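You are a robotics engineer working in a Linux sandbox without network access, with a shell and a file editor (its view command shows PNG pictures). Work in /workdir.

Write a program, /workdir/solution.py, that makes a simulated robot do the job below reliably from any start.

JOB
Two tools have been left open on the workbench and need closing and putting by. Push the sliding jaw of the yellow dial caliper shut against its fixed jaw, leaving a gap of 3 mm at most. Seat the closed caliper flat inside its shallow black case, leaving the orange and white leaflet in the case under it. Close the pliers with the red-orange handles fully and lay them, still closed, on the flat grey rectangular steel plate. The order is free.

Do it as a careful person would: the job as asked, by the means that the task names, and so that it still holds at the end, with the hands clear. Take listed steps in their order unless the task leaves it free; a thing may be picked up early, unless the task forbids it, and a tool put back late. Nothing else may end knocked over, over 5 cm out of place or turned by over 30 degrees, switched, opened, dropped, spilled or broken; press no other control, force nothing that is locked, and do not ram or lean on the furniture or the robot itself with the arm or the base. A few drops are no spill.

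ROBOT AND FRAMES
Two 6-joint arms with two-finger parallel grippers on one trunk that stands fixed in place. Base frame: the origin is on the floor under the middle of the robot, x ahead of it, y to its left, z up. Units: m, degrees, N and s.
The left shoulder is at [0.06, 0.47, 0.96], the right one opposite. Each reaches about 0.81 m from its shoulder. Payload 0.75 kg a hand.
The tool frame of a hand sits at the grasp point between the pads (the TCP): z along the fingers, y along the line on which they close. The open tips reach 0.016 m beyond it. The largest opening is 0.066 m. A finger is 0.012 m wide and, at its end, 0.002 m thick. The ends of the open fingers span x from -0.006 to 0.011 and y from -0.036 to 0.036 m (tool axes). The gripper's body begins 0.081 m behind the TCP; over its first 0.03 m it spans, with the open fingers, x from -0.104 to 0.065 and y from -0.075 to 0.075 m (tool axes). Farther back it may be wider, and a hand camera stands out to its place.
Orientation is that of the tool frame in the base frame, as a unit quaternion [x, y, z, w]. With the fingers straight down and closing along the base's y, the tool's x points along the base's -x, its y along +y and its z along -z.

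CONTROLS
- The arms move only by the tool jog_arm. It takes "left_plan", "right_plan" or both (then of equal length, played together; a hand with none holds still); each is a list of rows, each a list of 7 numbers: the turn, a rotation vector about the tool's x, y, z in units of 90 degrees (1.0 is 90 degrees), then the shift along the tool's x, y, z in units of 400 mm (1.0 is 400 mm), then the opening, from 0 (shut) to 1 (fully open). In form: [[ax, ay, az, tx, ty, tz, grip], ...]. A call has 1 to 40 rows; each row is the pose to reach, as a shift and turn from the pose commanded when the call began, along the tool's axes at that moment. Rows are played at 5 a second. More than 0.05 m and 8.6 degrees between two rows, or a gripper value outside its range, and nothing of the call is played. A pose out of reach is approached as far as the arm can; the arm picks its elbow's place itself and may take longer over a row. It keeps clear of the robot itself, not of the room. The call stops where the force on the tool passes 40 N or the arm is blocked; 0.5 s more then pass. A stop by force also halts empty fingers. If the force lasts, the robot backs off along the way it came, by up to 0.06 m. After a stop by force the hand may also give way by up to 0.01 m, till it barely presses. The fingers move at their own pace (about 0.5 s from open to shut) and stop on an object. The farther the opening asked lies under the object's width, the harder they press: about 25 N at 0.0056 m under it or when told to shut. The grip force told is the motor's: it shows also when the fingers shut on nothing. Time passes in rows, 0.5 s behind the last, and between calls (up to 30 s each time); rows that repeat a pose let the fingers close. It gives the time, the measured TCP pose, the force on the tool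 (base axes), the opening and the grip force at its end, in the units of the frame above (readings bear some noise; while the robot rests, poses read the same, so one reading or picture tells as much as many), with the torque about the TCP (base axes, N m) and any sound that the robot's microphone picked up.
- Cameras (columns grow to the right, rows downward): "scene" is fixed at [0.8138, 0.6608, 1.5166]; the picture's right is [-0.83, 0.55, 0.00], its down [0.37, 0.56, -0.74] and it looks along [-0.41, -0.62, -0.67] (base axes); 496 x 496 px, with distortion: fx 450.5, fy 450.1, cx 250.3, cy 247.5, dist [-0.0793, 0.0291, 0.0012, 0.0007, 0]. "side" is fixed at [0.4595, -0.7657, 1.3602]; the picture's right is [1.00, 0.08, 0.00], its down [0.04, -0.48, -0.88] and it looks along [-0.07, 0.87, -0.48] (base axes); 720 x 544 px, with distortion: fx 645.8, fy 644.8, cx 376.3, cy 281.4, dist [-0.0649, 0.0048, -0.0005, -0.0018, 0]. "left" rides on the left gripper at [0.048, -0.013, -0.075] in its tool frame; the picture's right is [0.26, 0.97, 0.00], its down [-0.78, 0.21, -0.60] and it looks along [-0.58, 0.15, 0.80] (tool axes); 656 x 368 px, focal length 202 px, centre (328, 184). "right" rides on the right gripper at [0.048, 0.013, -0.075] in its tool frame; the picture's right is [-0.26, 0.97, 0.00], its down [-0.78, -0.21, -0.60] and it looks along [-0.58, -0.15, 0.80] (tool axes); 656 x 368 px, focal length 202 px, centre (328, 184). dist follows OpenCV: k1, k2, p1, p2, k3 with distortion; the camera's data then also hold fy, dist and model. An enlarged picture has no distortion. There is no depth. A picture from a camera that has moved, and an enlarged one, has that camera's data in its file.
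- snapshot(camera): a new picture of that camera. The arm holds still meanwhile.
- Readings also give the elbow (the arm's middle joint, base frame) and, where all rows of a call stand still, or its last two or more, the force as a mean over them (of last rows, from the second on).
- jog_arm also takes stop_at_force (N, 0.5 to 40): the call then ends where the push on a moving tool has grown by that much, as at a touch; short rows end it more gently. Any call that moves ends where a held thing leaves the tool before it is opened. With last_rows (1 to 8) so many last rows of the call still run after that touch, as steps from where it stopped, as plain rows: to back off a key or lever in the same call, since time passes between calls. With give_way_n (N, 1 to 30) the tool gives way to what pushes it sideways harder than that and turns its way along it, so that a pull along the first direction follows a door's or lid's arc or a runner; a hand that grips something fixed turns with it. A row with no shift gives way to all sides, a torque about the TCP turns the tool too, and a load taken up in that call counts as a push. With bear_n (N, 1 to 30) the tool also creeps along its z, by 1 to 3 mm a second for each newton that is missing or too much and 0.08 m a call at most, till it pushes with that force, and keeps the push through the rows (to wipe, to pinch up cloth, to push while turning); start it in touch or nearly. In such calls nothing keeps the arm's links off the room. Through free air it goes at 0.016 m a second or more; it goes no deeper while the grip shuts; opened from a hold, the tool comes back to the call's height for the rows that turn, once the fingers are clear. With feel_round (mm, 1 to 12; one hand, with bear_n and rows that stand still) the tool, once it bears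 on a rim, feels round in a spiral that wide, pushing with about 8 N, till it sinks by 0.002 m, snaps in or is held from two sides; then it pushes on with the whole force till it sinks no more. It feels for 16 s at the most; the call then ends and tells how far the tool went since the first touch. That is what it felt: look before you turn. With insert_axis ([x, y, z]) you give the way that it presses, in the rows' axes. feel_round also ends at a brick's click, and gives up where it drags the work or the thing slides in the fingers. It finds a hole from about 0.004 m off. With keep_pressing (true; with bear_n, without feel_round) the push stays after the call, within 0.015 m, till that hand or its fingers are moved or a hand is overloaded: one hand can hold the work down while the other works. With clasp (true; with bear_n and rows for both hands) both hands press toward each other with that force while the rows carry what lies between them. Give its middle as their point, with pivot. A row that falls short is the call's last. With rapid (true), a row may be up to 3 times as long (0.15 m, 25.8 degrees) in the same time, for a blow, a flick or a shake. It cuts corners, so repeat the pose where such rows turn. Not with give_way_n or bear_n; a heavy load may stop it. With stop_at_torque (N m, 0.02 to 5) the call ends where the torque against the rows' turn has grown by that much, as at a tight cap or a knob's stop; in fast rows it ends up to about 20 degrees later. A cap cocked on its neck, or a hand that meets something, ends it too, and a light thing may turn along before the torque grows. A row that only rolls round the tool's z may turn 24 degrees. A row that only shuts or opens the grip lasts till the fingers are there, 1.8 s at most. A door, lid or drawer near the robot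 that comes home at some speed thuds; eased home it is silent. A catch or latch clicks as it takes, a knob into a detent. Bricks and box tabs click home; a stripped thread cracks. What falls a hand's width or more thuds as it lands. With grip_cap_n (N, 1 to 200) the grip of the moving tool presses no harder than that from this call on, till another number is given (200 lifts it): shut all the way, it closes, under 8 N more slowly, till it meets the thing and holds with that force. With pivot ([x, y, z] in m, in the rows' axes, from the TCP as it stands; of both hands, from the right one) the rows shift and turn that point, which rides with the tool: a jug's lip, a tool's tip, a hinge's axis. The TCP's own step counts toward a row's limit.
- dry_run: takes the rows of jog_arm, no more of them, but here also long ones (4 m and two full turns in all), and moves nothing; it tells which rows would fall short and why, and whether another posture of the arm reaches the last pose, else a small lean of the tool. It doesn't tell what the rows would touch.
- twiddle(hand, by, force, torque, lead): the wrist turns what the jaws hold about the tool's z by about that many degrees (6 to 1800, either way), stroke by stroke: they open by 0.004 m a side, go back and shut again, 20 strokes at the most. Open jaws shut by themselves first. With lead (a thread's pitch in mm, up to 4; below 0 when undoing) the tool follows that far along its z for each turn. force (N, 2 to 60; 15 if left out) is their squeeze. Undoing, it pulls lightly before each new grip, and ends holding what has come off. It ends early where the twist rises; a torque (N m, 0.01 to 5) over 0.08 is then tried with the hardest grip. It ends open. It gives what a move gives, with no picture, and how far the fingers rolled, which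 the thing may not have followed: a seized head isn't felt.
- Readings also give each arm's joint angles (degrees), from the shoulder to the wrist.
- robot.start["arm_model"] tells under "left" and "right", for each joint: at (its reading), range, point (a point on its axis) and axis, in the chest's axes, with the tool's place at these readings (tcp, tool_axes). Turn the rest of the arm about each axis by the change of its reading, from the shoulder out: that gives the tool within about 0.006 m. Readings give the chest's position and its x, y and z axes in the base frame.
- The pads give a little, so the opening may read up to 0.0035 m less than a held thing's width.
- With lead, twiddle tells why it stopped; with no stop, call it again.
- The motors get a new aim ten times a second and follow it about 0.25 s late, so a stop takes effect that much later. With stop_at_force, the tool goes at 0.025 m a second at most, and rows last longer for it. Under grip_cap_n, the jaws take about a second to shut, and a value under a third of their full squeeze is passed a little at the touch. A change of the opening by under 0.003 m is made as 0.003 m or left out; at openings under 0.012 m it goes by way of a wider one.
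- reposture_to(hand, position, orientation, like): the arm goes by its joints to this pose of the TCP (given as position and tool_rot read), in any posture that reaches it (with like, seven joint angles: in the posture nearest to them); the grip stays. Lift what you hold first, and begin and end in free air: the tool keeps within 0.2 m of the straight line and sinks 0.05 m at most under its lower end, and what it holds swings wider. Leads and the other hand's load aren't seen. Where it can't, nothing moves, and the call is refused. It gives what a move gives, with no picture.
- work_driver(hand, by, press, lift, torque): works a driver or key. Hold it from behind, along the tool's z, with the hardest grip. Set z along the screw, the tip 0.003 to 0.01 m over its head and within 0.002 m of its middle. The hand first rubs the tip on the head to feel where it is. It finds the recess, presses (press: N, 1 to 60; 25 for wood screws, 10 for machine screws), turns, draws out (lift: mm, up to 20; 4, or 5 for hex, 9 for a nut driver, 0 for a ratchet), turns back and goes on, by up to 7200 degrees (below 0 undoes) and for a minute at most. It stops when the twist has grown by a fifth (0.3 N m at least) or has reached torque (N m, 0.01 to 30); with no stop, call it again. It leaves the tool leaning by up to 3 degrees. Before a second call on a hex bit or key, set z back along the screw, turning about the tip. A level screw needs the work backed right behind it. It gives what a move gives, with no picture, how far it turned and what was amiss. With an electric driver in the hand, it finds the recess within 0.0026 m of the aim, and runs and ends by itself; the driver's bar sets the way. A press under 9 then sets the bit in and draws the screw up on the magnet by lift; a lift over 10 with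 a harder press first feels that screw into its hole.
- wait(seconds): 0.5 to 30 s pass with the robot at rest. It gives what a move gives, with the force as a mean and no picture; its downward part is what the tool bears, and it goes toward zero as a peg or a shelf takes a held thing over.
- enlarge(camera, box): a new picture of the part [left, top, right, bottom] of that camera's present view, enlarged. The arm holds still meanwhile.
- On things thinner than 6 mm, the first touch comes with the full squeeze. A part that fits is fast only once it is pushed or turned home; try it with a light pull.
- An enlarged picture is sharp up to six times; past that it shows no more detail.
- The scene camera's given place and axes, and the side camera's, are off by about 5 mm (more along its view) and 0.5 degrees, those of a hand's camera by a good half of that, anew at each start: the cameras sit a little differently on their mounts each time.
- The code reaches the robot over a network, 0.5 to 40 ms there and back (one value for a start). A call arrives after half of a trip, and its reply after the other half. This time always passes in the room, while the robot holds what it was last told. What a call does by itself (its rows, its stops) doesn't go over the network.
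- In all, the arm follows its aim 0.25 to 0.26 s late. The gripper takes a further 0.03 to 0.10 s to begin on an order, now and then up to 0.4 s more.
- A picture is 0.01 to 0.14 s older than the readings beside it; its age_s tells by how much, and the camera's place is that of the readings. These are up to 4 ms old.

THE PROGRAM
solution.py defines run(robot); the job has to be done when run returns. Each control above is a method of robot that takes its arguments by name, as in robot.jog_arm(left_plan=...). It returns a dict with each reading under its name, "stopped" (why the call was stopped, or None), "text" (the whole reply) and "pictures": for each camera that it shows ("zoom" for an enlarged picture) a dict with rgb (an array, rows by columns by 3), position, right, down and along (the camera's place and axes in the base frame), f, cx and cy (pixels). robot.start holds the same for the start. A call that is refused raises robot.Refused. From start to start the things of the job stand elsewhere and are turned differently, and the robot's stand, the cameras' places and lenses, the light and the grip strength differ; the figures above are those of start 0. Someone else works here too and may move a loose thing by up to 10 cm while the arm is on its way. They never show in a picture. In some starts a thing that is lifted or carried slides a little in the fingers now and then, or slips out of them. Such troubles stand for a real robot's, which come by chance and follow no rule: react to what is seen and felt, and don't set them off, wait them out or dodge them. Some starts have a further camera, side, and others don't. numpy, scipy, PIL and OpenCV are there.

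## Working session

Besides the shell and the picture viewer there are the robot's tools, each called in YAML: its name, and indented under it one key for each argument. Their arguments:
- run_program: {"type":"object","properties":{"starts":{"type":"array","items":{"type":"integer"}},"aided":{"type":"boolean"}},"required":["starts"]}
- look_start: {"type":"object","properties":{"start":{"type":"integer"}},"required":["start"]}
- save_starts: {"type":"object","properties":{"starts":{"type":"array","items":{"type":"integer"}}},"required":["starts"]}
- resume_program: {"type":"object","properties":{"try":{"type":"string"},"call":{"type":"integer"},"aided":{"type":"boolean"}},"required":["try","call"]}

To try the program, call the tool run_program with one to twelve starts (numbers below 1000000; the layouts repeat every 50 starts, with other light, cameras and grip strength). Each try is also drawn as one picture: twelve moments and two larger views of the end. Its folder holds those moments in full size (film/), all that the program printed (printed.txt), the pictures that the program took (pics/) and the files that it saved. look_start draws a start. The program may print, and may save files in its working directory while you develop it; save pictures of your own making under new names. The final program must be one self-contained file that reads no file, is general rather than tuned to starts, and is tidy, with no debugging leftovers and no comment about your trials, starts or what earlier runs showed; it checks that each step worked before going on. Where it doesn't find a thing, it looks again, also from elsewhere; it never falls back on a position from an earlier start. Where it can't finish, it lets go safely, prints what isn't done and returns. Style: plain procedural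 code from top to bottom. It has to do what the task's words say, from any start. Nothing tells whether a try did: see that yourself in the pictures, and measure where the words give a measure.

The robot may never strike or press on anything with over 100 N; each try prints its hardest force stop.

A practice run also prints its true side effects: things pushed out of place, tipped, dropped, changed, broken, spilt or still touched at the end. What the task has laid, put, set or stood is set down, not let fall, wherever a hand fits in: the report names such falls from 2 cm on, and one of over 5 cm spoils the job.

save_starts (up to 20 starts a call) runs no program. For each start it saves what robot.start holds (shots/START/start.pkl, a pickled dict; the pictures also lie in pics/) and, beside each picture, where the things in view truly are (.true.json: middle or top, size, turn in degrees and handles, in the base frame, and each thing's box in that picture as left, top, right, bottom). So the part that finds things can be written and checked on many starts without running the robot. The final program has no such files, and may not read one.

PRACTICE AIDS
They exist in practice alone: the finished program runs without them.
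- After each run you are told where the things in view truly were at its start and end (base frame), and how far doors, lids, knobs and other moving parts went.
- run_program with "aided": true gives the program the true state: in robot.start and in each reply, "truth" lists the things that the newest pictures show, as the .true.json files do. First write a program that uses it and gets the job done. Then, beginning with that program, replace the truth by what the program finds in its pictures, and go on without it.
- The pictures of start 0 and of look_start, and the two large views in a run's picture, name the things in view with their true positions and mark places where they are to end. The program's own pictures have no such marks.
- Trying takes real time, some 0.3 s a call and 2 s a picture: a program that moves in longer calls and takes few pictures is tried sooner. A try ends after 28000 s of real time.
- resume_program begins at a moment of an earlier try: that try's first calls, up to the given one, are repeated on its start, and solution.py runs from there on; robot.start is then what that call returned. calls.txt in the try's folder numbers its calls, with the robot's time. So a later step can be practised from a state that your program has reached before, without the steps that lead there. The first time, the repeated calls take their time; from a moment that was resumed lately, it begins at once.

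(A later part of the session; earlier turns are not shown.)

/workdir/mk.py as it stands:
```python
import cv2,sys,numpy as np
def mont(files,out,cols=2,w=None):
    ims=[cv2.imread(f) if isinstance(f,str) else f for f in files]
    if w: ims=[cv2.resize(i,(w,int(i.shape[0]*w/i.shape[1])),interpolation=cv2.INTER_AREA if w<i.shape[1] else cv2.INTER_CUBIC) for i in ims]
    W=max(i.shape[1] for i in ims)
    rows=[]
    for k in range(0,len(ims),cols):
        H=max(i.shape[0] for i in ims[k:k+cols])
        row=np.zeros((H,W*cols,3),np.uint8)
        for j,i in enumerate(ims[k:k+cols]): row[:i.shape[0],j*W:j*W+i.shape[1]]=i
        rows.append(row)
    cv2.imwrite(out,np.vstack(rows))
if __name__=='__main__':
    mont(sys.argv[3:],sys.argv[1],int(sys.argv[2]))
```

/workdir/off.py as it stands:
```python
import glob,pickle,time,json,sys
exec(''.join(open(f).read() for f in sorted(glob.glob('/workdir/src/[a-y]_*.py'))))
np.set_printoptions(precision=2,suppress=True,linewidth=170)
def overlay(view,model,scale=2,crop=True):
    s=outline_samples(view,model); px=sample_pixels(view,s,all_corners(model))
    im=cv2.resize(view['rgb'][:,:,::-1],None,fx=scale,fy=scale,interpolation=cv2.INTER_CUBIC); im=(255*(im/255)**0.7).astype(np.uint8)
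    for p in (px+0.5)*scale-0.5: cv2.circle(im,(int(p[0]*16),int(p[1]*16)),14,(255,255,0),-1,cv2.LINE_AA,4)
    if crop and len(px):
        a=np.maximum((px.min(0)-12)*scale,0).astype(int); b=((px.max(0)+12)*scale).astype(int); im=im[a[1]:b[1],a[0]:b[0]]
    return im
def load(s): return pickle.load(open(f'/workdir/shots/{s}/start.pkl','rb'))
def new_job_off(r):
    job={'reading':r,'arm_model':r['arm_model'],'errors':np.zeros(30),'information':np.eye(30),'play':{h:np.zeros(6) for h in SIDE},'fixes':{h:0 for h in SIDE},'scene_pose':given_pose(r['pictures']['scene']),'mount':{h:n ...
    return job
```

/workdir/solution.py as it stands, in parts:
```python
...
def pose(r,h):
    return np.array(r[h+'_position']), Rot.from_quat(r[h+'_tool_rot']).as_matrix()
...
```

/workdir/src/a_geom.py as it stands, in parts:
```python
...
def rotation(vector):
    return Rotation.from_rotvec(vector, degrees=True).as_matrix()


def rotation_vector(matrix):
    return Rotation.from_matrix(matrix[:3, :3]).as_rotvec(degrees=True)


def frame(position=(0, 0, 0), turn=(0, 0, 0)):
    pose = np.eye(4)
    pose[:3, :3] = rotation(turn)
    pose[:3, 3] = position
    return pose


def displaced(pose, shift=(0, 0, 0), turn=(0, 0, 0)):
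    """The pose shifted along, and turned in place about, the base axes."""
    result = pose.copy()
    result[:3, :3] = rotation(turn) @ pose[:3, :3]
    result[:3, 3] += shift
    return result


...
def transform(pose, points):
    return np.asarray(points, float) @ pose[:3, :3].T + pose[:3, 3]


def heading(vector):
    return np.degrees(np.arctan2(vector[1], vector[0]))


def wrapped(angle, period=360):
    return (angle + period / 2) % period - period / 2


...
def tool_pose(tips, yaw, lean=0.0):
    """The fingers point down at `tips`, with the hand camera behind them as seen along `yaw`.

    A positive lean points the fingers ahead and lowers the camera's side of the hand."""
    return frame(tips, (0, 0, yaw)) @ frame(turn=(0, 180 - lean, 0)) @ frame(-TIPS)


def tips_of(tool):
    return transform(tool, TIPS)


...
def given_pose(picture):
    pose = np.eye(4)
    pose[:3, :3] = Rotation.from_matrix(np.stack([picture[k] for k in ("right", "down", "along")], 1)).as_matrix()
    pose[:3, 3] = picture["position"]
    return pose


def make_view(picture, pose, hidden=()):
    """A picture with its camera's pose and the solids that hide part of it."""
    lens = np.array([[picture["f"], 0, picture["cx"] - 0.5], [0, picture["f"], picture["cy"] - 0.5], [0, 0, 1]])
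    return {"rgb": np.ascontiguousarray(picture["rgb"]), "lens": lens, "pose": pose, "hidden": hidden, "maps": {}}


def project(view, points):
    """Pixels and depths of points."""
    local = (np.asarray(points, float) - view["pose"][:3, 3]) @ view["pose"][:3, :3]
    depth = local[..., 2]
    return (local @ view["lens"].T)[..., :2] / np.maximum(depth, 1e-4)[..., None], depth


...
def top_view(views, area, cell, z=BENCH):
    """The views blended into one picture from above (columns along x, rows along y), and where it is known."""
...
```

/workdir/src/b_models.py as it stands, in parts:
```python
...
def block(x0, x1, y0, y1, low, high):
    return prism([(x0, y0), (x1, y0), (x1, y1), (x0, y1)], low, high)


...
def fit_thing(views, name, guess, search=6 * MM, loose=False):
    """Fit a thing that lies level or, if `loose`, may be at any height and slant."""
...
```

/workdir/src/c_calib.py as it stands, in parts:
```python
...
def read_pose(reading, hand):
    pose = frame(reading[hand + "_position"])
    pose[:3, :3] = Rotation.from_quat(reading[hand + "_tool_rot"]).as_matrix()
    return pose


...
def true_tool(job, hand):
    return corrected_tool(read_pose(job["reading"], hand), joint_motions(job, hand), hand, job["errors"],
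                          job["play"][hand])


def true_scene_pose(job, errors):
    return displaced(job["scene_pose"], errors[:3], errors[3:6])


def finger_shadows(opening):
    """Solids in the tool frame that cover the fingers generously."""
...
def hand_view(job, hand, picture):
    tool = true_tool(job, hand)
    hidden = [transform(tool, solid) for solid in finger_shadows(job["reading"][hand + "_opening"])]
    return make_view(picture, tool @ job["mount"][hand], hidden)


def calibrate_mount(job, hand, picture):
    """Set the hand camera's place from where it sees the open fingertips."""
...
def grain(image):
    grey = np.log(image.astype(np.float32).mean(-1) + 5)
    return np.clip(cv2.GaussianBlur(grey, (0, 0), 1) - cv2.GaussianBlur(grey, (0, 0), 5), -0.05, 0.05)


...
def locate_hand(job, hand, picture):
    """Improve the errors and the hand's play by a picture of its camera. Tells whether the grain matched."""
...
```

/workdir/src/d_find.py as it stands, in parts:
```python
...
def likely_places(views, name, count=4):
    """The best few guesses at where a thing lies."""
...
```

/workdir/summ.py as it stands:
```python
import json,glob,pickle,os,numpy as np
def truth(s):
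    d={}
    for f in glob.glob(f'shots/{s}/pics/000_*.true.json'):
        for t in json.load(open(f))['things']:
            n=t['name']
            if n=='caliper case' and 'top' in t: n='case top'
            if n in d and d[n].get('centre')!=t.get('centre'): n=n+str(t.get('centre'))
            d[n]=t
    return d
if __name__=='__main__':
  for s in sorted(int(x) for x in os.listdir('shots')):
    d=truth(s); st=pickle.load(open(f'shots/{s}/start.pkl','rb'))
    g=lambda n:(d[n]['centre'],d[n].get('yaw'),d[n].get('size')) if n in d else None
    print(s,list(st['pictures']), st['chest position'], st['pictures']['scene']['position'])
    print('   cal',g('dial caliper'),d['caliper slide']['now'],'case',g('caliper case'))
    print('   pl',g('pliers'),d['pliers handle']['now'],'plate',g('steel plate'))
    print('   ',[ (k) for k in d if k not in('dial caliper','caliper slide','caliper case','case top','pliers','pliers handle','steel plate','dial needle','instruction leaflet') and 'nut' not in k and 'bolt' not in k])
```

```bash
cd /workdir && python -c "
from off import *
r=load(0)
print({k:v for k,v in r['arm_model']['right'].items()})
from summ import truth
for s in range(40):
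    T=truth(s); c=T['dial caliper'];k=T.get('caliper case',{});p=T['pliers'];pl=T.get('steel plate',{})
    print(s,c['centre'][:2],c['yaw'],k.get('centre',[0,0])[:2],k.get('yaw'),T['pliers handle']['pivot'][:2],p['yaw']-15,pl.get('centre',[0,0])[:2],pl.get('yaw'))
print(set(tuple(np.round(load(s)['chest position'],2)) for s in range(40)))
"
```

```text
{'at': [61.16, 21.07, 0.0, 63.04, -0.07, 96.47, 61.14], 'range': [[-175.0, 175.0], [-104.0, 70.0], [0.0, 0.0], [2.0, 178.0], [-175.0, 175.0], [-105.0, 126.0], [-175.0, 175.0]], 'point': [[0.06, -0.47, -0.0481], [0.06, -0.47, 0.0], [0.06, -0.47, 0.0], [0.1388, -0.3268, 0.2585], [0.2348, -0.1526, 0.2791], [0.2827, -0.0654, 0.2893], [0.2823, -0.0664, 0.1846]], 'axis': [[0.0, 0.0, 1.0], [-0.876, 0.4823, 0.0], [0.0, 0.0, 0.0], [-0.876, 0.4823, 0.0], [0.4798, 0.8714, 0.1027], [-0.8759, 0.4824, -0.0012], [-0.0039, -0.0095, -0.9999]], 'slides': [False, False, False, False, False, False, False], 'tcp': [0.282, -0.0673, 0.0896], 'tool_axes': [[-1.0, 0.0005, 0.0031], [0.0005, 1.0, -0.0095], [-0.0031, -0.0095, -1.0]]}
0 [0.388, -0.175] -95.0 [0.544, -0.169] -90.0 [0.444, 0.18] 23.0 [0.756, 0.279] 93.0
1 [0.391, -0.136] -84.0 [0.544, -0.169] -90.0 [0.461, 0.091] -106.0 [0.736, 0.292] 179.0
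2 [0.364, -0.197] -82.0 [0.494, -0.219] -90.0 [0.452, 0.122] 43.0 [0.698, 0.23] -109.0
3 [0.355, -0.187] -70.0 [0.494, -0.169] -90.0 [0.331, 0.244] 164.0 [0.707, 0.274] -92.0
4 [0.342, -0.181] -87.0 [0.494, -0.169] -90.0 [0.318, 0.084] -140.0 [0.682, 0.274] -125.0
5 [0.348, -0.185] -87.0 [0.494, -0.119] -90.0 [0.477, 0.346] 54.0 [0.679, 0.368] 3.0
6 [0.379, -0.139] -103.0 [0.494, -0.119] -90.0 [0.442, 0.381] 86.0 [0.67, 0.34] -81.0
7 [0.447, 0.091] 82.0 [0, 0] None [0.369, 0.262] -167.0 [0.737, 0.302] 8.0
8 [0.306, -0.115] -83.0 [0.444, -0.169] -90.0 [0.395, 0.329] 95.0 [0.629, 0.273] 97.0
9 [0.391, -0.153] -86.0 [0.494, -0.169] -90.0 [0.42, 0.016] -55.0 [0.663, 0.291] 85.0
10 [0.425, -0.158] -94.0 [0.544, -0.169] -90.0 [0.448, 0.236] 26.0 [0.727, 0.265] -180.0
11 [0.381, -0.256] -90.0 [0.494, -0.169] -90.0 [0.366, 0.172] 152.0 [0.678, 0.291] 4.0
12 [0.294, -0.051] 83.0 [0.444, -0.169] -90.0 [0.378, 0.304] -33.0 [0.644, 0.292] 95.0
13 [0.35, -0.172] -100.0 [0.363, 0.11] 88.0 [0.364, 0.316] -142.0 [0.682, 0.283] -177.0
14 [0.303, -0.155] -84.0 [0.444, -0.119] -90.0 [0.41, 0.219] -79.0 [0.667, 0.31] 89.0
15 [0.373, -0.163] -81.0 [0.544, -0.119] -90.0 [0.397, 0.067] -151.0 [0.734, 0.362] -3.0
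16 [0.288, -0.175] -70.0 [0.444, -0.169] -90.0 [0.303, 0.106] -154.0 [0.641, 0.263] -70.0
17 [0.375, -0.04] -107.0 [0.544, -0.119] -90.0 [0.414, 0.149] -108.0 [0.751, 0.327] -95.0
18 [0.331, -0.222] -71.0 [0.349, 0.048] 83.0 [0.359, 0.33] 74.0 [0.656, 0.274] 88.0
19 [0.388, -0.067] -116.0 [0.544, -0.169] -90.0 [0.49, 0.303] -30.0 [0.739, 0.324] 177.0
20 [0.295, -0.091] -126.0 [0.444, -0.119] -90.0 [0.391, 0.289] -68.0 [0.655, 0.319] -98.0
21 [0.399, -0.172] -91.0 [0.494, -0.219] -90.0 [0.431, 0.185] -25.0 [0.701, 0.237] 91.0
22 [0.388, -0.01] 97.0 [0.494, -0.169] -90.0 [0.453, 0.353] 19.0 [0.698, 0.275] -86.0
23 [0.424, -0.243] -99.0 [0.544, -0.169] -90.0 [0.428, 0.188] -5.0 [0.738, 0.274] -102.0
24 [0.318, -0.193] -101.0 [0.494, -0.169] -90.0 [0.434, 0.146] -59.0 [0.692, 0.28] -109.0
25 [0.36, -0.084] -76.0 [0.494, -0.119] -90.0 [0.384, 0.248] 161.0 [0.673, 0.356] 179.0
26 [0.342, -0.228] -91.0 [0.439, -0.184] -91.0 [0.416, 0.199] -54.0 [0.709, 0.241] 89.0
27 [0.348, -0.146] -82.0 [0.494, -0.219] -90.0 [0.391, 0.291] 65.0 [0.692, 0.259] 1.0
28 [0.423, -0.082] -92.0 [0.544, -0.119] -90.0 [0.483, 0.421] 79.0 [0.709, 0.321] 98.0
29 [0.346, -0.208] -100.0 [0.494, -0.169] -90.0 [0.368, 0.23] 117.0 [0.674, 0.273] -94.0
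30 [0.359, -0.144] -75.0 [0.494, -0.119] -90.0 [0.33, 0.11] -107.0 [0.67, 0.34] -81.0
31 [0.304, -0.002] 92.0 [0.426, -0.208] -91.0 [0.315, 0.249] 19.0 [0.629, 0.276] 93.0
32 [0.394, -0.188] -93.0 [0.494, -0.119] -90.0 [0.317, 0.29] -112.0 [0.681, 0.325] -127.0
33 [0.375, -0.304] -90.0 [0.494, -0.219] -90.0 [0.303, 0.313] 132.0 [0.709, 0.235] 89.0
34 [0.345, 0.016] 58.0 [0, 0] None [0.398, 0.238] -33.0 [0.656, 0.241] 93.0
35 [0.405, -0.009] 73.0 [0.544, -0.119] -90.0 [0.469, 0.218] -48.0 [0.699, 0.308] -88.0
36 [0.342, -0.034] -103.0 [0.494, -0.119] -90.0 [0.384, 0.263] 125.0 [0.69, 0.34] -102.0
37 [0.428, 0.083] 57.0 [0, 0] None [0.484, 0.317] 41.0 [0.667, 0.352] 87.0
38 [0.314, -0.197] -88.0 [0.444, -0.119] -90.0 [0.318, 0.113] -67.0 [0.643, 0.337] 70.0
39 [0.265, -0.19] -82.0 [0.444, -0.169] -90.0 [0.317, 0.093] -104.0 [0.624, 0.319] -5.0
{(np.float64(0.0), np.float64(-0.0), np.float64(0.96))}
```

```bash
cd /workdir && df -h . | tail -1; du -sh runs/*; python -c "
from off import *
L=pickle.load(open('runs/004_start2/log.pkl','rb'))
for e in L[:4]:
    k,h,rd,rep=e
    if k=='zoom':
        p=rep['pictures']['zoom']; print(p['rgb'].shape,{a:b for a,b in p.items() if a!='rgb'}); print(rep['text'][:400])
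print({a:b for a,b in L[0][3]['pictures']['scene'].items() if a!='rgb'})
"; cat runs/005_start2/calls.txt | head -5
```

```text
/dev/vda        252G  1.9G   80G   3% /
16M	runs/003_start0
41M	runs/004_start10
41M	runs/004_start2
8.5M	runs/005_start2
(496, 496, 3) {'position': array([ 0.87, -0.28,  1.7 ]), 'right': array([0.61, 0.79, 0.  ]), 'down': array([ 0.65, -0.5 , -0.58]), 'along': array([-0.46,  0.35, -0.82]), 'f': 1130.7, 'cx': 622.9, 'cy': 5.3, 'age_s': 0.078}
2.74 times; it has an f, cx and cy of its own
(496, 496, 3) {'position': array([ 0.87, -0.28,  1.7 ]), 'right': array([0.61, 0.79, 0.  ]), 'down': array([ 0.65, -0.5 , -0.58]), 'along': array([-0.46,  0.35, -0.82]), 'f': 1251.5, 'cx': 390.4, 'cy': 155.9, 'age_s': 0.051}
3.03 times; it has an f, cx and cy of its own
(496, 496, 3) {'position': array([ 0.87, -0.28,  1.7 ]), 'right': array([0.61, 0.79, 0.  ]), 'down': array([ 0.65, -0.5 , -0.58]), 'along': array([-0.46,  0.35, -0.82]), 'f': 1339.4, 'cx': 160.5, 'cy': 305.4, 'age_s': 0.101}
3.24 times; it has an f, cx and cy of its own
1 3.4 s jog_arm
2 4.4 s wait
3 6.9 s wait
4 8.1 s jog_arm
5 9.1 s waitTraceback (most recent call last):
  File "<string>", line 8, in <module>
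    print({a:b for a,b in L[0][3]['pictures']['scene'].items() if a!='rgb'})
                          ~~~~~~~^^^^^^^^^^^^
TypeError: 'NoneType' object is not subscriptable
```

```bash
cd /workdir && cat > src/e_move.py <<'EOF'
# ---------------------------------------------------------------- moving the arms

def shoulder_of(hand):
    return np.array([0.06, 0.47 * SIDE[hand], 0.96])


def posture(hand, tool):
    """For a pose of the tool: the wrist's distance and bearing from the shoulder, its pitch and its roll."""
    wrist = transform(tool, (0, 0, -WRIST_TO_TCP)) - shoulder_of(hand)
    span = np.linalg.norm(wrist)
    bend = np.arccos(np.clip((span ** 2 + FOREARM ** 2 - UPPER_ARM ** 2) / (2 * span * FOREARM), -1, 1))
    forearm = rotation((0, 0, heading(wrist))) @ rotation((0, np.degrees(bend - np.arcsin(wrist[2] / span)), 0))
    turn = forearm.T @ tool[:3, :3] @ rotation((0, -90, 0))
    roll = np.degrees(np.arctan2(turn[0, 1], turn[0, 2]))
    return span, heading(wrist), np.degrees(np.arccos(np.clip(turn[0, 0], -1, 1))), roll


def strain(hand, tool):
    """About 0 for an easy pose, 1 for one at the limits of the arm, and soon much more beyond them."""
    span, _, pitch, roll = posture(hand, tool)
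    shares = np.array([(span - 0.50) / 0.09, (0.33 - span) / 0.08, (pitch - 100) / 18, (abs(roll) - 140) / 25])
    return np.sum(np.maximum(shares, 0) ** 3 + 30 * np.maximum(shares - 1, 0))


def yaw_change(hand, start, end):
    """The turn about the vertical from one pose to another, the way round that the wrist's roll allows."""
    (_, bearing0, _, roll0), (_, bearing1, _, roll1) = posture(hand, start), posture(hand, end)
    rough = (bearing1 - roll1) - (bearing0 - roll0)
    return rough + wrapped(heading(end[:, 1]) - heading(start[:, 1]) - rough)


def play_rows(job, hand, poses, openings, **options):
    """One call of jog_arm through these commanded poses. Tells whether it ran to its end."""
    steps = [np.linalg.inv(job["aim"][hand]) @ pose for pose in poses]
    rows = [[*map(float, rotation_vector(step) / 90), *map(float, step[:3, 3] / 0.4), float(opening / FULL_OPENING)]
            for step, opening in zip(steps, openings)]
    job["reading"] = job["robot"].jog_arm(**{hand + "_plan": rows}, **options)
    job["aim"][hand] = read_pose(job["reading"], hand) if job["reading"]["stopped"] else poses[-1]
    job["opening"][hand] = openings[-1]
    return not job["reading"]["stopped"]


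def command(job, hand, aim, step=0.03, **options):
    """Take the commanded pose to `aim`, with the fingertips on a straight line."""
    start = job["aim"][hand]
    yaw = yaw_change(hand, start, aim)
    rest = rotation_vector(rotation((0, 0, -yaw)) @ aim[:3, :3] @ start[:3, :3].T)
    shift = tips_of(aim) - tips_of(start)
    count = int(max(np.linalg.norm(shift) / step, (abs(yaw) + np.linalg.norm(rest)) / 7)) + 1
    poses = [frame(tips_of(start) + share * shift, (0, 0, share * yaw)) @ frame(turn=share * rest)
             @ frame(turn=rotation_vector(start)) @ frame(-TIPS) for share in np.arange(1, count + 1) / count]
    return all(play_rows(job, hand, poses[k:k + 20], [job["opening"][hand]] * 20, **options)
               for k in range(0, count, 20))


def difference(pose, target):
    """Shift of the fingertips and turn, in base axes, from one pose of the tool to another."""
    return tips_of(target) - tips_of(pose), rotation_vector(target[:3, :3] @ pose[:3, :3].T)


def nudged(tool, shift=(0, 0, 0), turn=(0, 0, 0)):
    """The pose of the tool shifted along the base axes and turned about its fingertips."""
    return displaced(tool @ frame(TIPS), shift, turn) @ frame(-TIPS)


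def go_to(job, hand, target, **options):
    """Command the pose that is read when the hand truly is at `target`."""
    misreading = difference(true_tool(job, hand), read_pose(job["reading"], hand))
    return command(job, hand, nudged(target, *misreading), **options)


def shift_by(job, hand, shift, **options):
    return command(job, hand, displaced(job["aim"][hand], shift), **options)


def settle_at(job, hand, target, within=1.2 * MM, tries=5):
    """Work against the joints' friction till the hand truly is at `target`."""
    for _ in range(tries):
        shift, turn = difference(true_tool(job, hand), target)
        if np.abs(shift).max() < within and np.abs(turn).max() < within / MM:
            return True
        if not command(job, hand, nudged(job["aim"][hand], np.clip(shift, -0.012, 0.012), 0.8 * turn), 0.008):
            break
    return False


def set_opening(job, hand, opening, rows=1, **options):
    """Move the fingers, in as many rows as given."""
    start = min(job["reading"][hand + "_opening"], FULL_OPENING)
    openings = [*np.linspace(start, opening, rows + 1)[1:], opening]
    return play_rows(job, hand, [job["aim"][hand]] * len(openings), openings, **options)


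def rise_to(job, hand, height, step=0.03):
    """Straight up, till the fingertips are at least so high above the bench."""
    missing = BENCH + height - tips_of(true_tool(job, hand))[2]
    lag = read_pose(job["reading"], hand)[2, 3] - job["aim"][hand][2, 3]
    return missing < 5 * MM or shift_by(job, hand, (0, 0, missing + lag + 0.012), step=step)


def park(job, hand):
    """Take the hand up and back, out of the cameras' view of the bench."""
    rise_to(job, hand, 0.10)
    go_to(job, hand, tool_pose((0.15, 0.21 * SIDE[hand], BENCH + 0.19), -30 * SIDE[hand]), step=0.04)


EOF
cat > src/f_look.py <<'EOF'
# ---------------------------------------------------------------- looking

def arm_shadows(job):
    """Solids that cover both hands and forearms."""
    solids = []
    for hand in SIDE:
        tool = true_tool(job, hand)
        body = [block(-104, 65, -75, 75, -81, -111), block(-45, 75, -45, 45, -50, -230)]
        solids += [transform(tool, solid) for solid in finger_shadows(job["reading"][hand + "_opening"]) + body]
        joints = transform(tool, (0, 0, -WRIST_TO_TCP)), job["reading"][hand + "_elbow"]
        solids.append(np.vstack([block(-30, 30, -30, 30, -30, 30) + joint for joint in joints]))
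    return solids


def zoom_picture(job, centre, half):
    """An enlarged picture of the scene camera round a place on the bench, or None if it is out of view."""
    whole = job["robot"].start["pictures"]["scene"]
    corners = block(-half / MM, half / MM, -half / MM, half / MM, 0, 0) + (centre[0], centre[1], BENCH)
    pixels, _ = project(make_view(whole, true_scene_pose(job, job["errors"])), corners)
    size = whole["rgb"].shape[1::-1]
    low, high = (np.clip(corner, 0, size).astype(int).tolist() for corner in (pixels.min(0), pixels.max(0)))
    if min(high[0] - low[0], high[1] - low[1]) < 20:
        return None
    return job["robot"].enlarge(camera="scene", box=low + high)["pictures"]["zoom"]


def scene_views(job, centres, half=0.13):
    pictures = [zoom_picture(job, centre, half) for centre in centres]
    return [make_view(picture, true_scene_pose(job, job["errors"]), arm_shadows(job)) for picture in pictures if picture]


def look_by_hand(job, hand):
    """A view of the hand's camera, which also tells where the hand truly is."""
    job["reading"] = job["robot"].wait(seconds=0.5)
    picture = job["robot"].snapshot(camera=hand)["pictures"][hand]
    locate_hand(job, hand, picture)
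    return hand_view(job, hand, picture)


TILES = [(x, y) for x in (0.38, 0.62) for y in (-0.28, -0.05, 0.18, 0.38)]


def prepare(robot):
    """Clear the view, map the bench's grain and calibrate both hands."""
    start = robot.start
    job = {"robot": robot, "reading": start, "arm_model": start["arm_model"],
           "errors": np.zeros(30), "information": np.eye(30), "scene_pose": given_pose(start["pictures"]["scene"]),
           "aim": {}, "opening": {}, "mount": {}, "play": {}, "fixes": {}}
    for hand in SIDE:
        job["aim"][hand], job["opening"][hand] = read_pose(start, hand), FULL_OPENING
        job["mount"][hand] = np.linalg.inv(job["aim"][hand]) @ given_pose(start["pictures"][hand])
        job["play"][hand], job["fixes"][hand] = np.zeros(6), 0
    for hand in SIDE:
        park(job, hand)
    job["grain"] = grain(top_view(scene_views(job, TILES, 0.14), AREA, MAP_CELL)[0])
    for hand, side in SIDE.items():
        mounted = calibrate_mount(job, hand, start["pictures"][hand])
        for x, y, height, yaw, lean in ((0.42, 0.17, 0.15, -20, 20), (0.38, 0.10, 0.12, -100, 15),
                                        (0.40, 0.22, 0.11, 60, 10), (0.46, 0.14, 0.10, -40, 25)):
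            go_to(job, hand, tool_pose((x, y * side, BENCH + height), yaw * side, lean), step=0.04)
            view = look_by_hand(job, hand)
            mounted = mounted or calibrate_mount(job, hand, robot.snapshot(camera=hand)["pictures"][hand])
        park(job, hand)
    return job


EOF
cat > src/z_log.py <<'EOF'
import pickle, traceback
class Logger:
    def __init__(s, robot):
        s.robot=robot; s.start=robot.start; s.Refused=robot.Refused; s.log=[('start',{},robot.start)]; s.truth=robot.start.get('truth')
    def __getattr__(s,name):
        def f(**k):
            try: r=getattr(s.robot,name)(**k)
            except s.robot.Refused as e:
                s.log.append((name,k,str(e))); raise
            s.log.append((name,k,r))
            if r.get('truth'): s.truth=r['truth']
            return r
        return f
NOTES=[]
def say(*a):
    NOTES.append(' '.join(np.array2string(x,precision=2,suppress_small=True) if isinstance(x,np.ndarray) else (f'{x:.3g}' if isinstance(x,float) else str(x)) for x in a))
_run=run
def run(robot):
    L=Logger(robot)
    try: _run(L)
    except Exception: say(traceback.format_exc()); print('EXCEPTION',traceback.format_exc()[-600:])
    finally:
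        if not getattr(robot,'replay',False):
            pickle.dump(L.log,open('log.pkl','wb')); open('notes.txt','w').write('\n'.join(NOTES)+'\n')
EOF
cat > exp1.py <<'EOF'
def tr(job,name):
    return [t for t in job['robot'].truth if t['name']==name and 'centre' in t][0]
def st(job,hand,tag):
    r=job['reading']; t=true_tool(job,hand)
    say(tag,'tips',(tips_of(t)-(0,0,BENCH))*1000,'aim-read',(job['aim'][hand]-read_pose(r,hand))[:3,3]*1000,'F',np.array(r[hand+'_wrist_force']),'open',r[hand+'_opening']*1000,r[hand+'_gripper_force'],r['stopped'])
def tt(job):
    try:
        c=tr(job,'dial caliper'); say('   truth',c['centre'],c['yaw'],c['tilt'],tr(job,'caliper slide')['now'])
    except Exception: say('   no truth')
def show(tag,c): say(tag,(c['pose'][:3,3]-(0,0,BENCH))*1000,rotation_vector(c['pose']),'gap',c['gap']*1000,'share',c['share'],c['length'])
def run(robot):
    job=prepare(robot); hand='right'
    say('fixes',job['fixes'])
    for attempt in range(3):
        views=scene_views(job,[(0.42,-0.12)],0.25)
        g=likely_places(views,'caliper')[0]
        c=fit_thing(scene_views(job,[g['pose'][:3,3]]),'caliper',g,12*MM); show('scene',c); tt(job)
        def grip(c,h,flip,lean):
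            return tool_pose(transform(c['pose'],(-0.0705+c['gap'],0.0146,h)),heading(c['pose'][:,0])+flip,lean)
        flip,lean=min([(f,l) for f in (0,180) for l in (0,10,20,30)],key=lambda fl:strain(hand,grip(c,0.003,*fl))+strain(hand,grip(dict(c,gap=0),0.003,*fl))+(fl[1]/40)**2)
        say('flip',flip,lean)
        ok=True
        for h in (0.07,0.025):
            go_to(job,hand,grip(c,h,flip,lean)); st(job,hand,'hover')
            v=look_by_hand(job,hand); st(job,hand,'looked')
            c=fit_thing([v],'caliper',c); show('hand',c); tt(job)
            if c['share']<0.6: ok=False; break
        if ok: break
        park(job,hand)
    settle_at(job,hand,grip(c,0.015,flip,lean)); st(job,hand,'settled')
    settle_at(job,hand,grip(c,0.004,flip,lean)); st(job,hand,'down')
    set_opening(job,hand,0.0); st(job,hand,'gripped')
    c=fit_thing([look_by_hand(job,hand)],'caliper',c); show('hand',c); tt(job)
    shift_by(job,hand,(0,0,-0.012),step=0.004); st(job,hand,'pressed')
    for k in range(7):
        shift_by(job,hand,-c['pose'][:3,0]*0.01,step=0.005); st(job,hand,'slide')
        robot.snapshot(camera=hand); tt(job)
    look_by_hand(job,hand)
    rise_to(job,hand,0.06,0.01); st(job,hand,'up')
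    look_by_hand(job,hand); tt(job)
    scene_views(job,[tips_of(true_tool(job,hand))])
EOF
cat src/[a-y]_*.py exp1.py src/z_log.py > solution.py
python - <<'EOF'
exec(open('/workdir/off.py').read())
L=pickle.load(open('/workdir/runs/005_start2/log.pkl','rb'))
for e in L[-8:-1]:
    r=e[2]; print(np.array(posture('right',read_pose(r,'right'))),r['right_joint angles'])
r=load(0);print(np.array(posture('left',read_pose(r,'left'))),r['left_joint angles'])
EOF
```

```text
[ 0.46 36.86 48.06  4.64] [36.9, 15.9, 0.0, 91.4, -1.9, 48.2, 4.5]
[ 0.51 37.83 70.04 24.44] [37.8, 21.3, 0.0, 76.0, -5.5, 70.1, 24.3]
[  0.45  35.62  52.01 -13.67] [35.6, 11.8, 0.0, 94.7, 5.2, 52.0, -13.6]
[  0.49  52.6   81.62 -32.24] [52.6, 14.0, 0.0, 83.7, 0.2, 81.6, -32.3]
[ 0.59 53.17 97.56 86.81] [53.2, 43.1, 0.0, 38.6, -24.5, 97.4, 86.8]
[ 0.55 49.25 80.79 77.03] [49.3, 36.1, 0.0, 59.9, -20.0, 80.8, 77.1]
[ 0.46 38.17 54.37 38.74] [38.1, 15.7, 0.0, 92.1, -14.9, 54.5, 38.6]
[  0.5  -49.75  97.01 -49.75] [49.8, 4.6, 0.0, 79.1, 0.1, 97.1, 49.8]
```

run_program:
  starts: [0]
  aided: true

```text
start 0: the program ran to its end; ended at 78 s after 73 calls; force stops 0; side effects: caliper slide is still touched; picture: runs/006_start0/film.png
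truly, at the start (base frame, m): caliper slide middle [0.403, -0.165, 0.866], slid to 0.06 (shut 0.0, open 0.135); dial caliper middle [0.388, -0.175, 0.863], turned -95.0 degrees; caliper case top [0.544, -0.169, 0.864], turned -90.0 degrees; pliers handle middle [0.395, 0.182, 0.866], turned to 30.0 degrees (shut 0.0, open 32.0); pliers middle [0.416, 0.151, 0.866], turned 38.0 degrees; steel plate middle [0.756, 0.279, 0.863], turned 93.0 degrees; dial needle middle [0.408, -0.167, 0.873], turned to 2160.0 degrees (shut 0.0, open 360.0); instruction leaflet middle [0.552, -0.136, 0.864], its own corners [[0.59, -0.2, 0.864], [0.59, -0.073, 0.864], [0.514, -0.073, 0.864], [0.514, -0.2, 0.865]], 100% lying open; caliper case middle [0.544, -0.169, 0.865], turned -90.0 degrees; big nut middle [0.4, 0.43, 0.864], turned -50.0 degrees; wire brush middle [0.606, 0.22, 0.88], turned -88.0 degrees; big nut middle [0.51, 0.435, 0.864], turned -90.0 degrees; long bolt middle [0.442, 0.481, 0.865], turned 20.0 degrees; big nut middle [0.492, 0.455, 0.864], turned -70.0 degrees; hammer middle [0.648, -0.14, 0.876], turned -93.0 degrees; long bolt middle [0.548, 0.468, 0.865], turned -98.0 degrees
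truly, at the end (base frame, m): caliper slide middle [0.407, -0.098, 0.918], slid to 0.0 (shut 0.0, open 0.135); dial caliper middle [0.387, -0.169, 0.919], turned -95.0 degrees; caliper case top [0.544, -0.169, 0.864], turned -90.0 degrees; pliers handle middle [0.395, 0.182, 0.866], turned to 30.0 degrees (shut 0.0, open 32.0); pliers middle [0.416, 0.151, 0.866], turned 38.0 degrees; steel plate middle [0.756, 0.279, 0.863], turned 93.0 degrees; dial needle middle [0.413, -0.1, 0.925], turned to 0.1 degrees (shut 0.0, open 360.0); instruction leaflet middle [0.552, -0.136, 0.864], its own corners [[0.59, -0.2, 0.864], [0.59, -0.073, 0.864], [0.514, -0.073, 0.864], [0.514, -0.2, 0.865]], 100% lying open; caliper case middle [0.544, -0.169, 0.865], turned -90.0 degrees; hammer middle [0.648, -0.14, 0.876], turned -93.0 degrees; pine batten middle [0.755, -0.13, 0.882], turned -95.0 degrees; started screw middle [0.75, -0.19, 0.902], turned to 0.0 degrees (shut 0.0, open 1656.0); started nail middle [0.76, -0.07, 0.911], slid to 0.0 (shut 0.0, open 0.024); wire brush middle [0.606, 0.22, 0.88], turned -88.0 degrees; bracket bolt middle [0.707, 0.102, 0.882], turned to 0.0 degrees (shut 0.0, open 200.0); clamp bracket middle [0.715, 0.1, 0.885], turned -107.0 degrees
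truly, parts that move: caliper slide slides from 0 (shut) to 135 (open) mm: 60 at the start, -0 to 60 on the way, 0 at the end; pliers handle turns from 0 (shut) to 32 (open) degrees: 30 at the start, 30 to 30 on the way, 30 at the end; dial needle turns from 0 (shut) to 360 (open) degrees: 2160 at the start, -0 to 2160 on the way, 0.1 at the end; bracket bolt turns from 0 (shut) to 200 (open) degrees: 0 at the start, 0 to 0 on the way, 0 at the end; left workbench drawer slides from 0 (shut) to 544 (open) mm: 0 at the start, 0 to 0 on the way, 0 at the end; started screw turns from 0 (shut) to 1656 (open) degrees: 0 at the start, 0 to 0 on the way, 0 at the end; started nail slides from 0 (shut) to 24 (open) mm: 0 at the start, 0 to 0 on the way, 0 at the end; right workbench drawer slides from 0 (shut) to 544 (open) mm: 0 at the start, 0 to 0 on the way, 0 at the end
```

```bash
cd /workdir && cat runs/006_start0/notes.txt; ls runs/006_start0/pics | head -80 | tr '\n' ' '
```

```text
000_left.json 000_left.png 000_right.json 000_right.png 000_scene.json 000_scene.png 000_side.json 000_side.png 003_zoom.json 003_zoom.png 004_zoom.json 004_zoom.png 005_zoom.json 005_zoom.png 006_zoom.json 006_zoom.png 007_zoom.json 007_zoom.png 008_zoom.json 008_zoom.png 009_zoom.json 009_zoom.png 010_zoom.json 010_zoom.png 014_left.json 014_left.png 018_left.json 018_left.png 023_left.json 023_left.png 027_left.json 027_left.png 032_right.json 032_right.png 036_right.json 036_right.png 041_right.json 041_right.png 045_right.json 045_right.png 047_zoom.json 047_zoom.png 048_zoom.json 048_zoom.png 053_right.json 053_right.png 056_right.json 056_right.png 063_right.json 063_right.png 066_right.json 066_right.png 069_right.json 069_right.png 071_right.json 071_right.png 073_right.json 073_right.png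 075_right.json 075_right.png 077_right.json 077_right.png 079_right.json 079_right.png 082_right.json 082_right.png 085_right.json 085_right.png 086_zoom.json 086_zoom.png cat: runs/006_start0/notes.txt: No such file or directory
```

View /workdir/runs/006_start0/film.png

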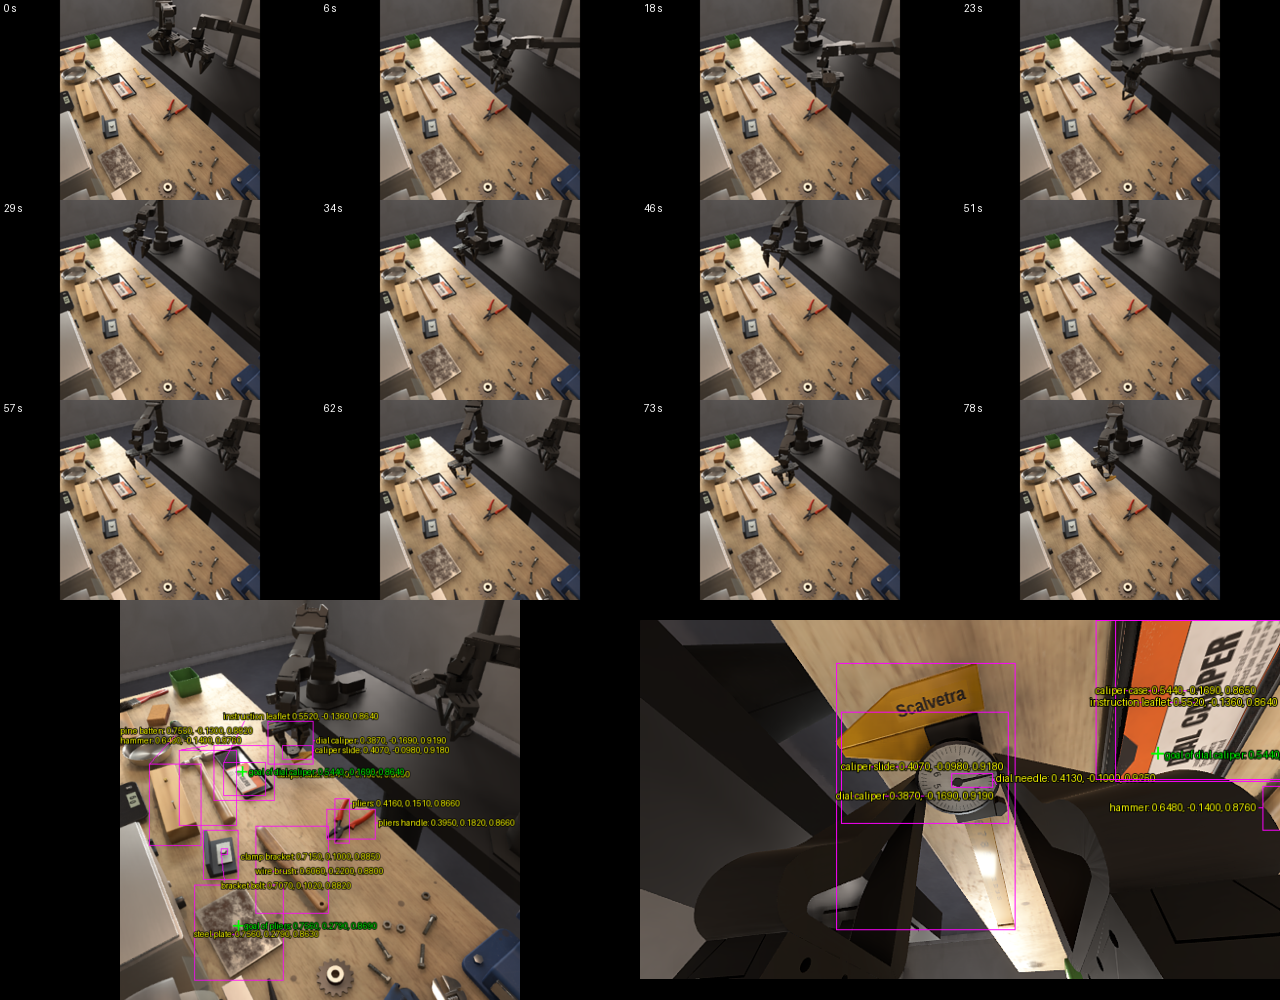

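```bash
cd /workdir && sed -i "s/if not getattr(robot,'replay',False):/if 'Replay' not in type(robot).__name__:/" src/z_log.py && cat > replay.py <<'EOF'
"""replay.py RUN [exp file]: run solution source against the logged replies"""
import sys,pickle,glob,numpy as np
class Replay:
    class Refused(Exception): pass
    def __init__(s,path):
        s.log=pickle.load(open(path+'/log.pkl','rb')); s.start=s.log[0][2]; s.i=0
    def __getattr__(s,name):
        def f(**k):
            s.i+=1
            if s.i>=len(s.log): raise SystemExit('log ended')
            n,a,r=s.log[s.i]
            if n!=name: raise SystemExit(f'diverged at {s.i}: {name} vs logged {n}')
            if isinstance(r,str): raise s.Refused(r)
            return r
        return f
EOF
cat src/[a-y]_*.py exp1.py src/z_log.py > solution.py
```

```text
(no output)
```

run_program:
  starts: [1]
  aided: true

```text
start 1: the program ran to its end; ended at 76 s after 73 calls; force stops 0; side effects: caliper slide is still touched; picture: runs/007_start1/film.png
truly, at the start (base frame, m): caliper slide middle [0.402, -0.123, 0.866], slid to 0.06 (shut 0.0, open 0.135); dial caliper middle [0.391, -0.136, 0.863], turned -84.0 degrees; caliper case top [0.544, -0.169, 0.864], turned -90.0 degrees; pliers handle middle [0.493, 0.128, 0.866], turned to 30.0 degrees (shut 0.0, open 32.0); pliers middle [0.456, 0.131, 0.866], turned -91.0 degrees; steel plate middle [0.736, 0.292, 0.863], turned 179.0 degrees; instruction leaflet middle [0.552, -0.136, 0.864], its own corners [[0.59, -0.2, 0.864], [0.59, -0.073, 0.864], [0.514, -0.073, 0.864], [0.514, -0.2, 0.865]], 100% lying open; caliper case middle [0.544, -0.169, 0.865], turned -90.0 degrees; big nut middle [0.4, 0.43, 0.864], turned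 -50.0 degrees; wire brush middle [0.606, 0.22, 0.88], turned -88.0 degrees; big nut middle [0.51, 0.435, 0.864], turned -90.0 degrees; long bolt middle [0.442, 0.481, 0.865], turned 20.0 degrees; big nut middle [0.492, 0.455, 0.864], turned -70.0 degrees; hammer middle [0.648, -0.14, 0.876], turned -93.0 degrees
truly, at the end (base frame, m): caliper slide middle [0.394, -0.057, 0.917], slid to 0.0569 (shut 0.0, open 0.135); dial caliper middle [0.382, -0.073, 0.915], turned -84.0 degrees; caliper case top [0.544, -0.169, 0.864], turned -90.0 degrees; pliers handle middle [0.493, 0.128, 0.866], turned to 30.0 degrees (shut 0.0, open 32.0); pliers middle [0.456, 0.131, 0.866], turned -91.0 degrees; steel plate middle [0.736, 0.292, 0.863], turned 179.0 degrees; dial needle middle [0.393, -0.054, 0.923], turned to 2047.4 degrees (shut 0.0, open 360.0); instruction leaflet middle [0.552, -0.136, 0.864], its own corners [[0.59, -0.2, 0.864], [0.59, -0.073, 0.864], [0.514, -0.073, 0.864], [0.514, -0.2, 0.865]], 100% lying open; caliper case middle [0.544, -0.169, 0.865], turned -90.0 degrees; hammer middle [0.648, -0.14, 0.876], turned -93.0 degrees; wire brush middle [0.606, 0.22, 0.88], turned -88.0 degrees; bracket bolt middle [0.707, 0.102, 0.882], turned to 0.0 degrees (shut 0.0, open 200.0); clamp bracket middle [0.715, 0.1, 0.885], turned -107.0 degrees; started nail middle [0.76, -0.07, 0.911], slid to 0.0 (shut 0.0, open 0.024); pine batten middle [0.755, -0.13, 0.882], turned -95.0 degrees; started screw middle [0.75, -0.19, 0.902], turned to 0.0 degrees (shut 0.0, open 1656.0)
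truly, parts that move: caliper slide slides from 0 (shut) to 135 (open) mm: 60 at the start, 56.9 to 60 on the way, 56.9 at the end; pliers handle turns from 0 (shut) to 32 (open) degrees: 30 at the start, 30 to 30 on the way, 30 at the end; dial needle turns from 0 (shut) to 360 (open) degrees: 2160 at the start, 2047.4 to 2160 on the way, 2047.4 at the end; bracket bolt turns from 0 (shut) to 200 (open) degrees: 0 at the start, 0 to 0 on the way, 0 at the end; left workbench drawer slides from 0 (shut) to 544 (open) mm: 0 at the start, 0 to 0 on the way, 0 at the end; started screw turns from 0 (shut) to 1656 (open) degrees: 0 at the start, 0 to 0 on the way, 0 at the end; started nail slides from 0 (shut) to 24 (open) mm: 0 at the start, 0 to 0 on the way, 0 at the end; right workbench drawer slides from 0 (shut) to 544 (open) mm: 0 at the start, 0 to 0 on the way, 0 at the end
```

```bash
cd /workdir && cat runs/007_start1/notes.txt; python mk.py v/a.png 2 $(ls runs/007_start1/pics/*right.png | tail -12 | sed -n '1p;2p;3p;7p;11p;12p')
```

```text
fixes {'left': 4, 'right': 4}
scene [ 393.35 -140.72   -0.  ] [ -0.    -0.   -84.08] gap 60.2 share 1.0 0.585
   truth [0.391, -0.136, 0.863] -84 0 0.06
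flip 180 10
hover tips [ 399.89 -132.51   72.12] aim-read [ 3.75  0.81 -3.93] F [-13.4 -11.   -3. ] open 65.9 0 None
looked tips [ 400.31 -132.08   72.21] aim-read [ 3.15  0.51 -4.13] F [-9.6 -5.8 -1. ] open 65.9 0 None
hand [ 393.33 -140.43    0.  ] [ -0.    -0.   -84.13] gap 60 share 0.91875 0.542
   truth [0.391, -0.136, 0.863] -84 0 0.06
hover tips [ 406.2  -127.2    35.48] aim-read [  0.23  -0.83 -10.51] F [2.6 1.3 6.4] open 65.9 0 None
looked tips [ 406.3  -127.15   34.38] aim-read [ 0.23 -1.13 -9.61] F [2.  0.7 5.8] open 65.9 0.2 None
hand [ 393.11 -140.29   -0.  ] [ -0.    -0.   -84.28] gap 59.7 share 0.9411765 0.469
   truth [0.391, -0.136, 0.863] -84 0 0.06
settled tips [ 407.62 -126.96   15.05] aim-read [-0.42 -2.55 -7.85] F [3.5 2.3 6.5] open 65.9 0 None
down tips [ 406.18 -128.08    4.32] aim-read [-0.18 -2.48 -8.19] F [2.4 2.4 6.2] open 65.9 0 None
gripped tips [ 406.48 -128.36    3.64] aim-read [-0.48 -2.18 -7.49] F [2.  2.6 7.7] open 36.7 22.1 None
hand [ 393.84 -140.1    -0.  ] [ -0.    -0.   -83.84] gap 59.4 share 0.918503 0.353
   truth [0.391, -0.136, 0.863] -84 0 0.0599
pressed tips [ 407.8  -124.09    2.76] aim-read [ -1.58  -5.58 -19.19] F [ 6.2  5.  21.4] open 36.7 21.8 None
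slide tips [ 408.38 -123.11    2.83] aim-read [ -3.15   3.26 -19.19] F [-16.8 -20.9  15.6] open 36.7 21.9 None
   truth [0.392, -0.134, 0.864] -84 0 0.0569
slide tips [ 410.53 -115.98    3.04] aim-read [ -6.22   6.   -19.39] F [-14.2 -21.7  17. ] open 36.7 22.3 None
   truth [0.394, -0.127, 0.864] -84 0 0.0569
slide tips [ 411.29 -106.47    3.22] aim-read [ -7.99   6.45 -19.59] F [-13.5 -22.4  15.4] open 36.7 21.9 None
   truth [0.395, -0.117, 0.864] -84 0 0.0569
slide tips [411.41 -97.84   3.22] aim-read [ -9.07   7.79 -19.59] F [-12.8 -21.5  14.4] open 36.7 22.4 None
   truth [0.395, -0.109, 0.864] -85 0 0.0569
slide tips [410.76 -88.49   3.32] aim-read [ -9.34   8.43 -19.69] F [-12.8 -22.1  15.1] open 36.7 21.7 None
   truth [0.394, -0.1, 0.864] -84 0 0.0569
slide tips [410.3  -78.13   3.71] aim-read [ -9.91   8.07 -20.09] F [-11.8 -22.6  15.3] open 36.7 22.6 None
   truth [0.394, -0.089, 0.864] -84 0 0.0569
slide tips [409.8  -68.28   3.48] aim-read [-10.38   8.11 -19.89] F [-10.5 -22.3  14.1] open 36.7 21.8 None
   truth [0.394, -0.079, 0.864] -84 0 0.0569
up tips [398.54 -62.76  52.78] aim-read [ 0.72  1.61 19.29] F [ 0.1  0.2 -8.8] open 36.7 21.7 None
   truth [0.382, -0.073, 0.915] -84 3 0.0569
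```

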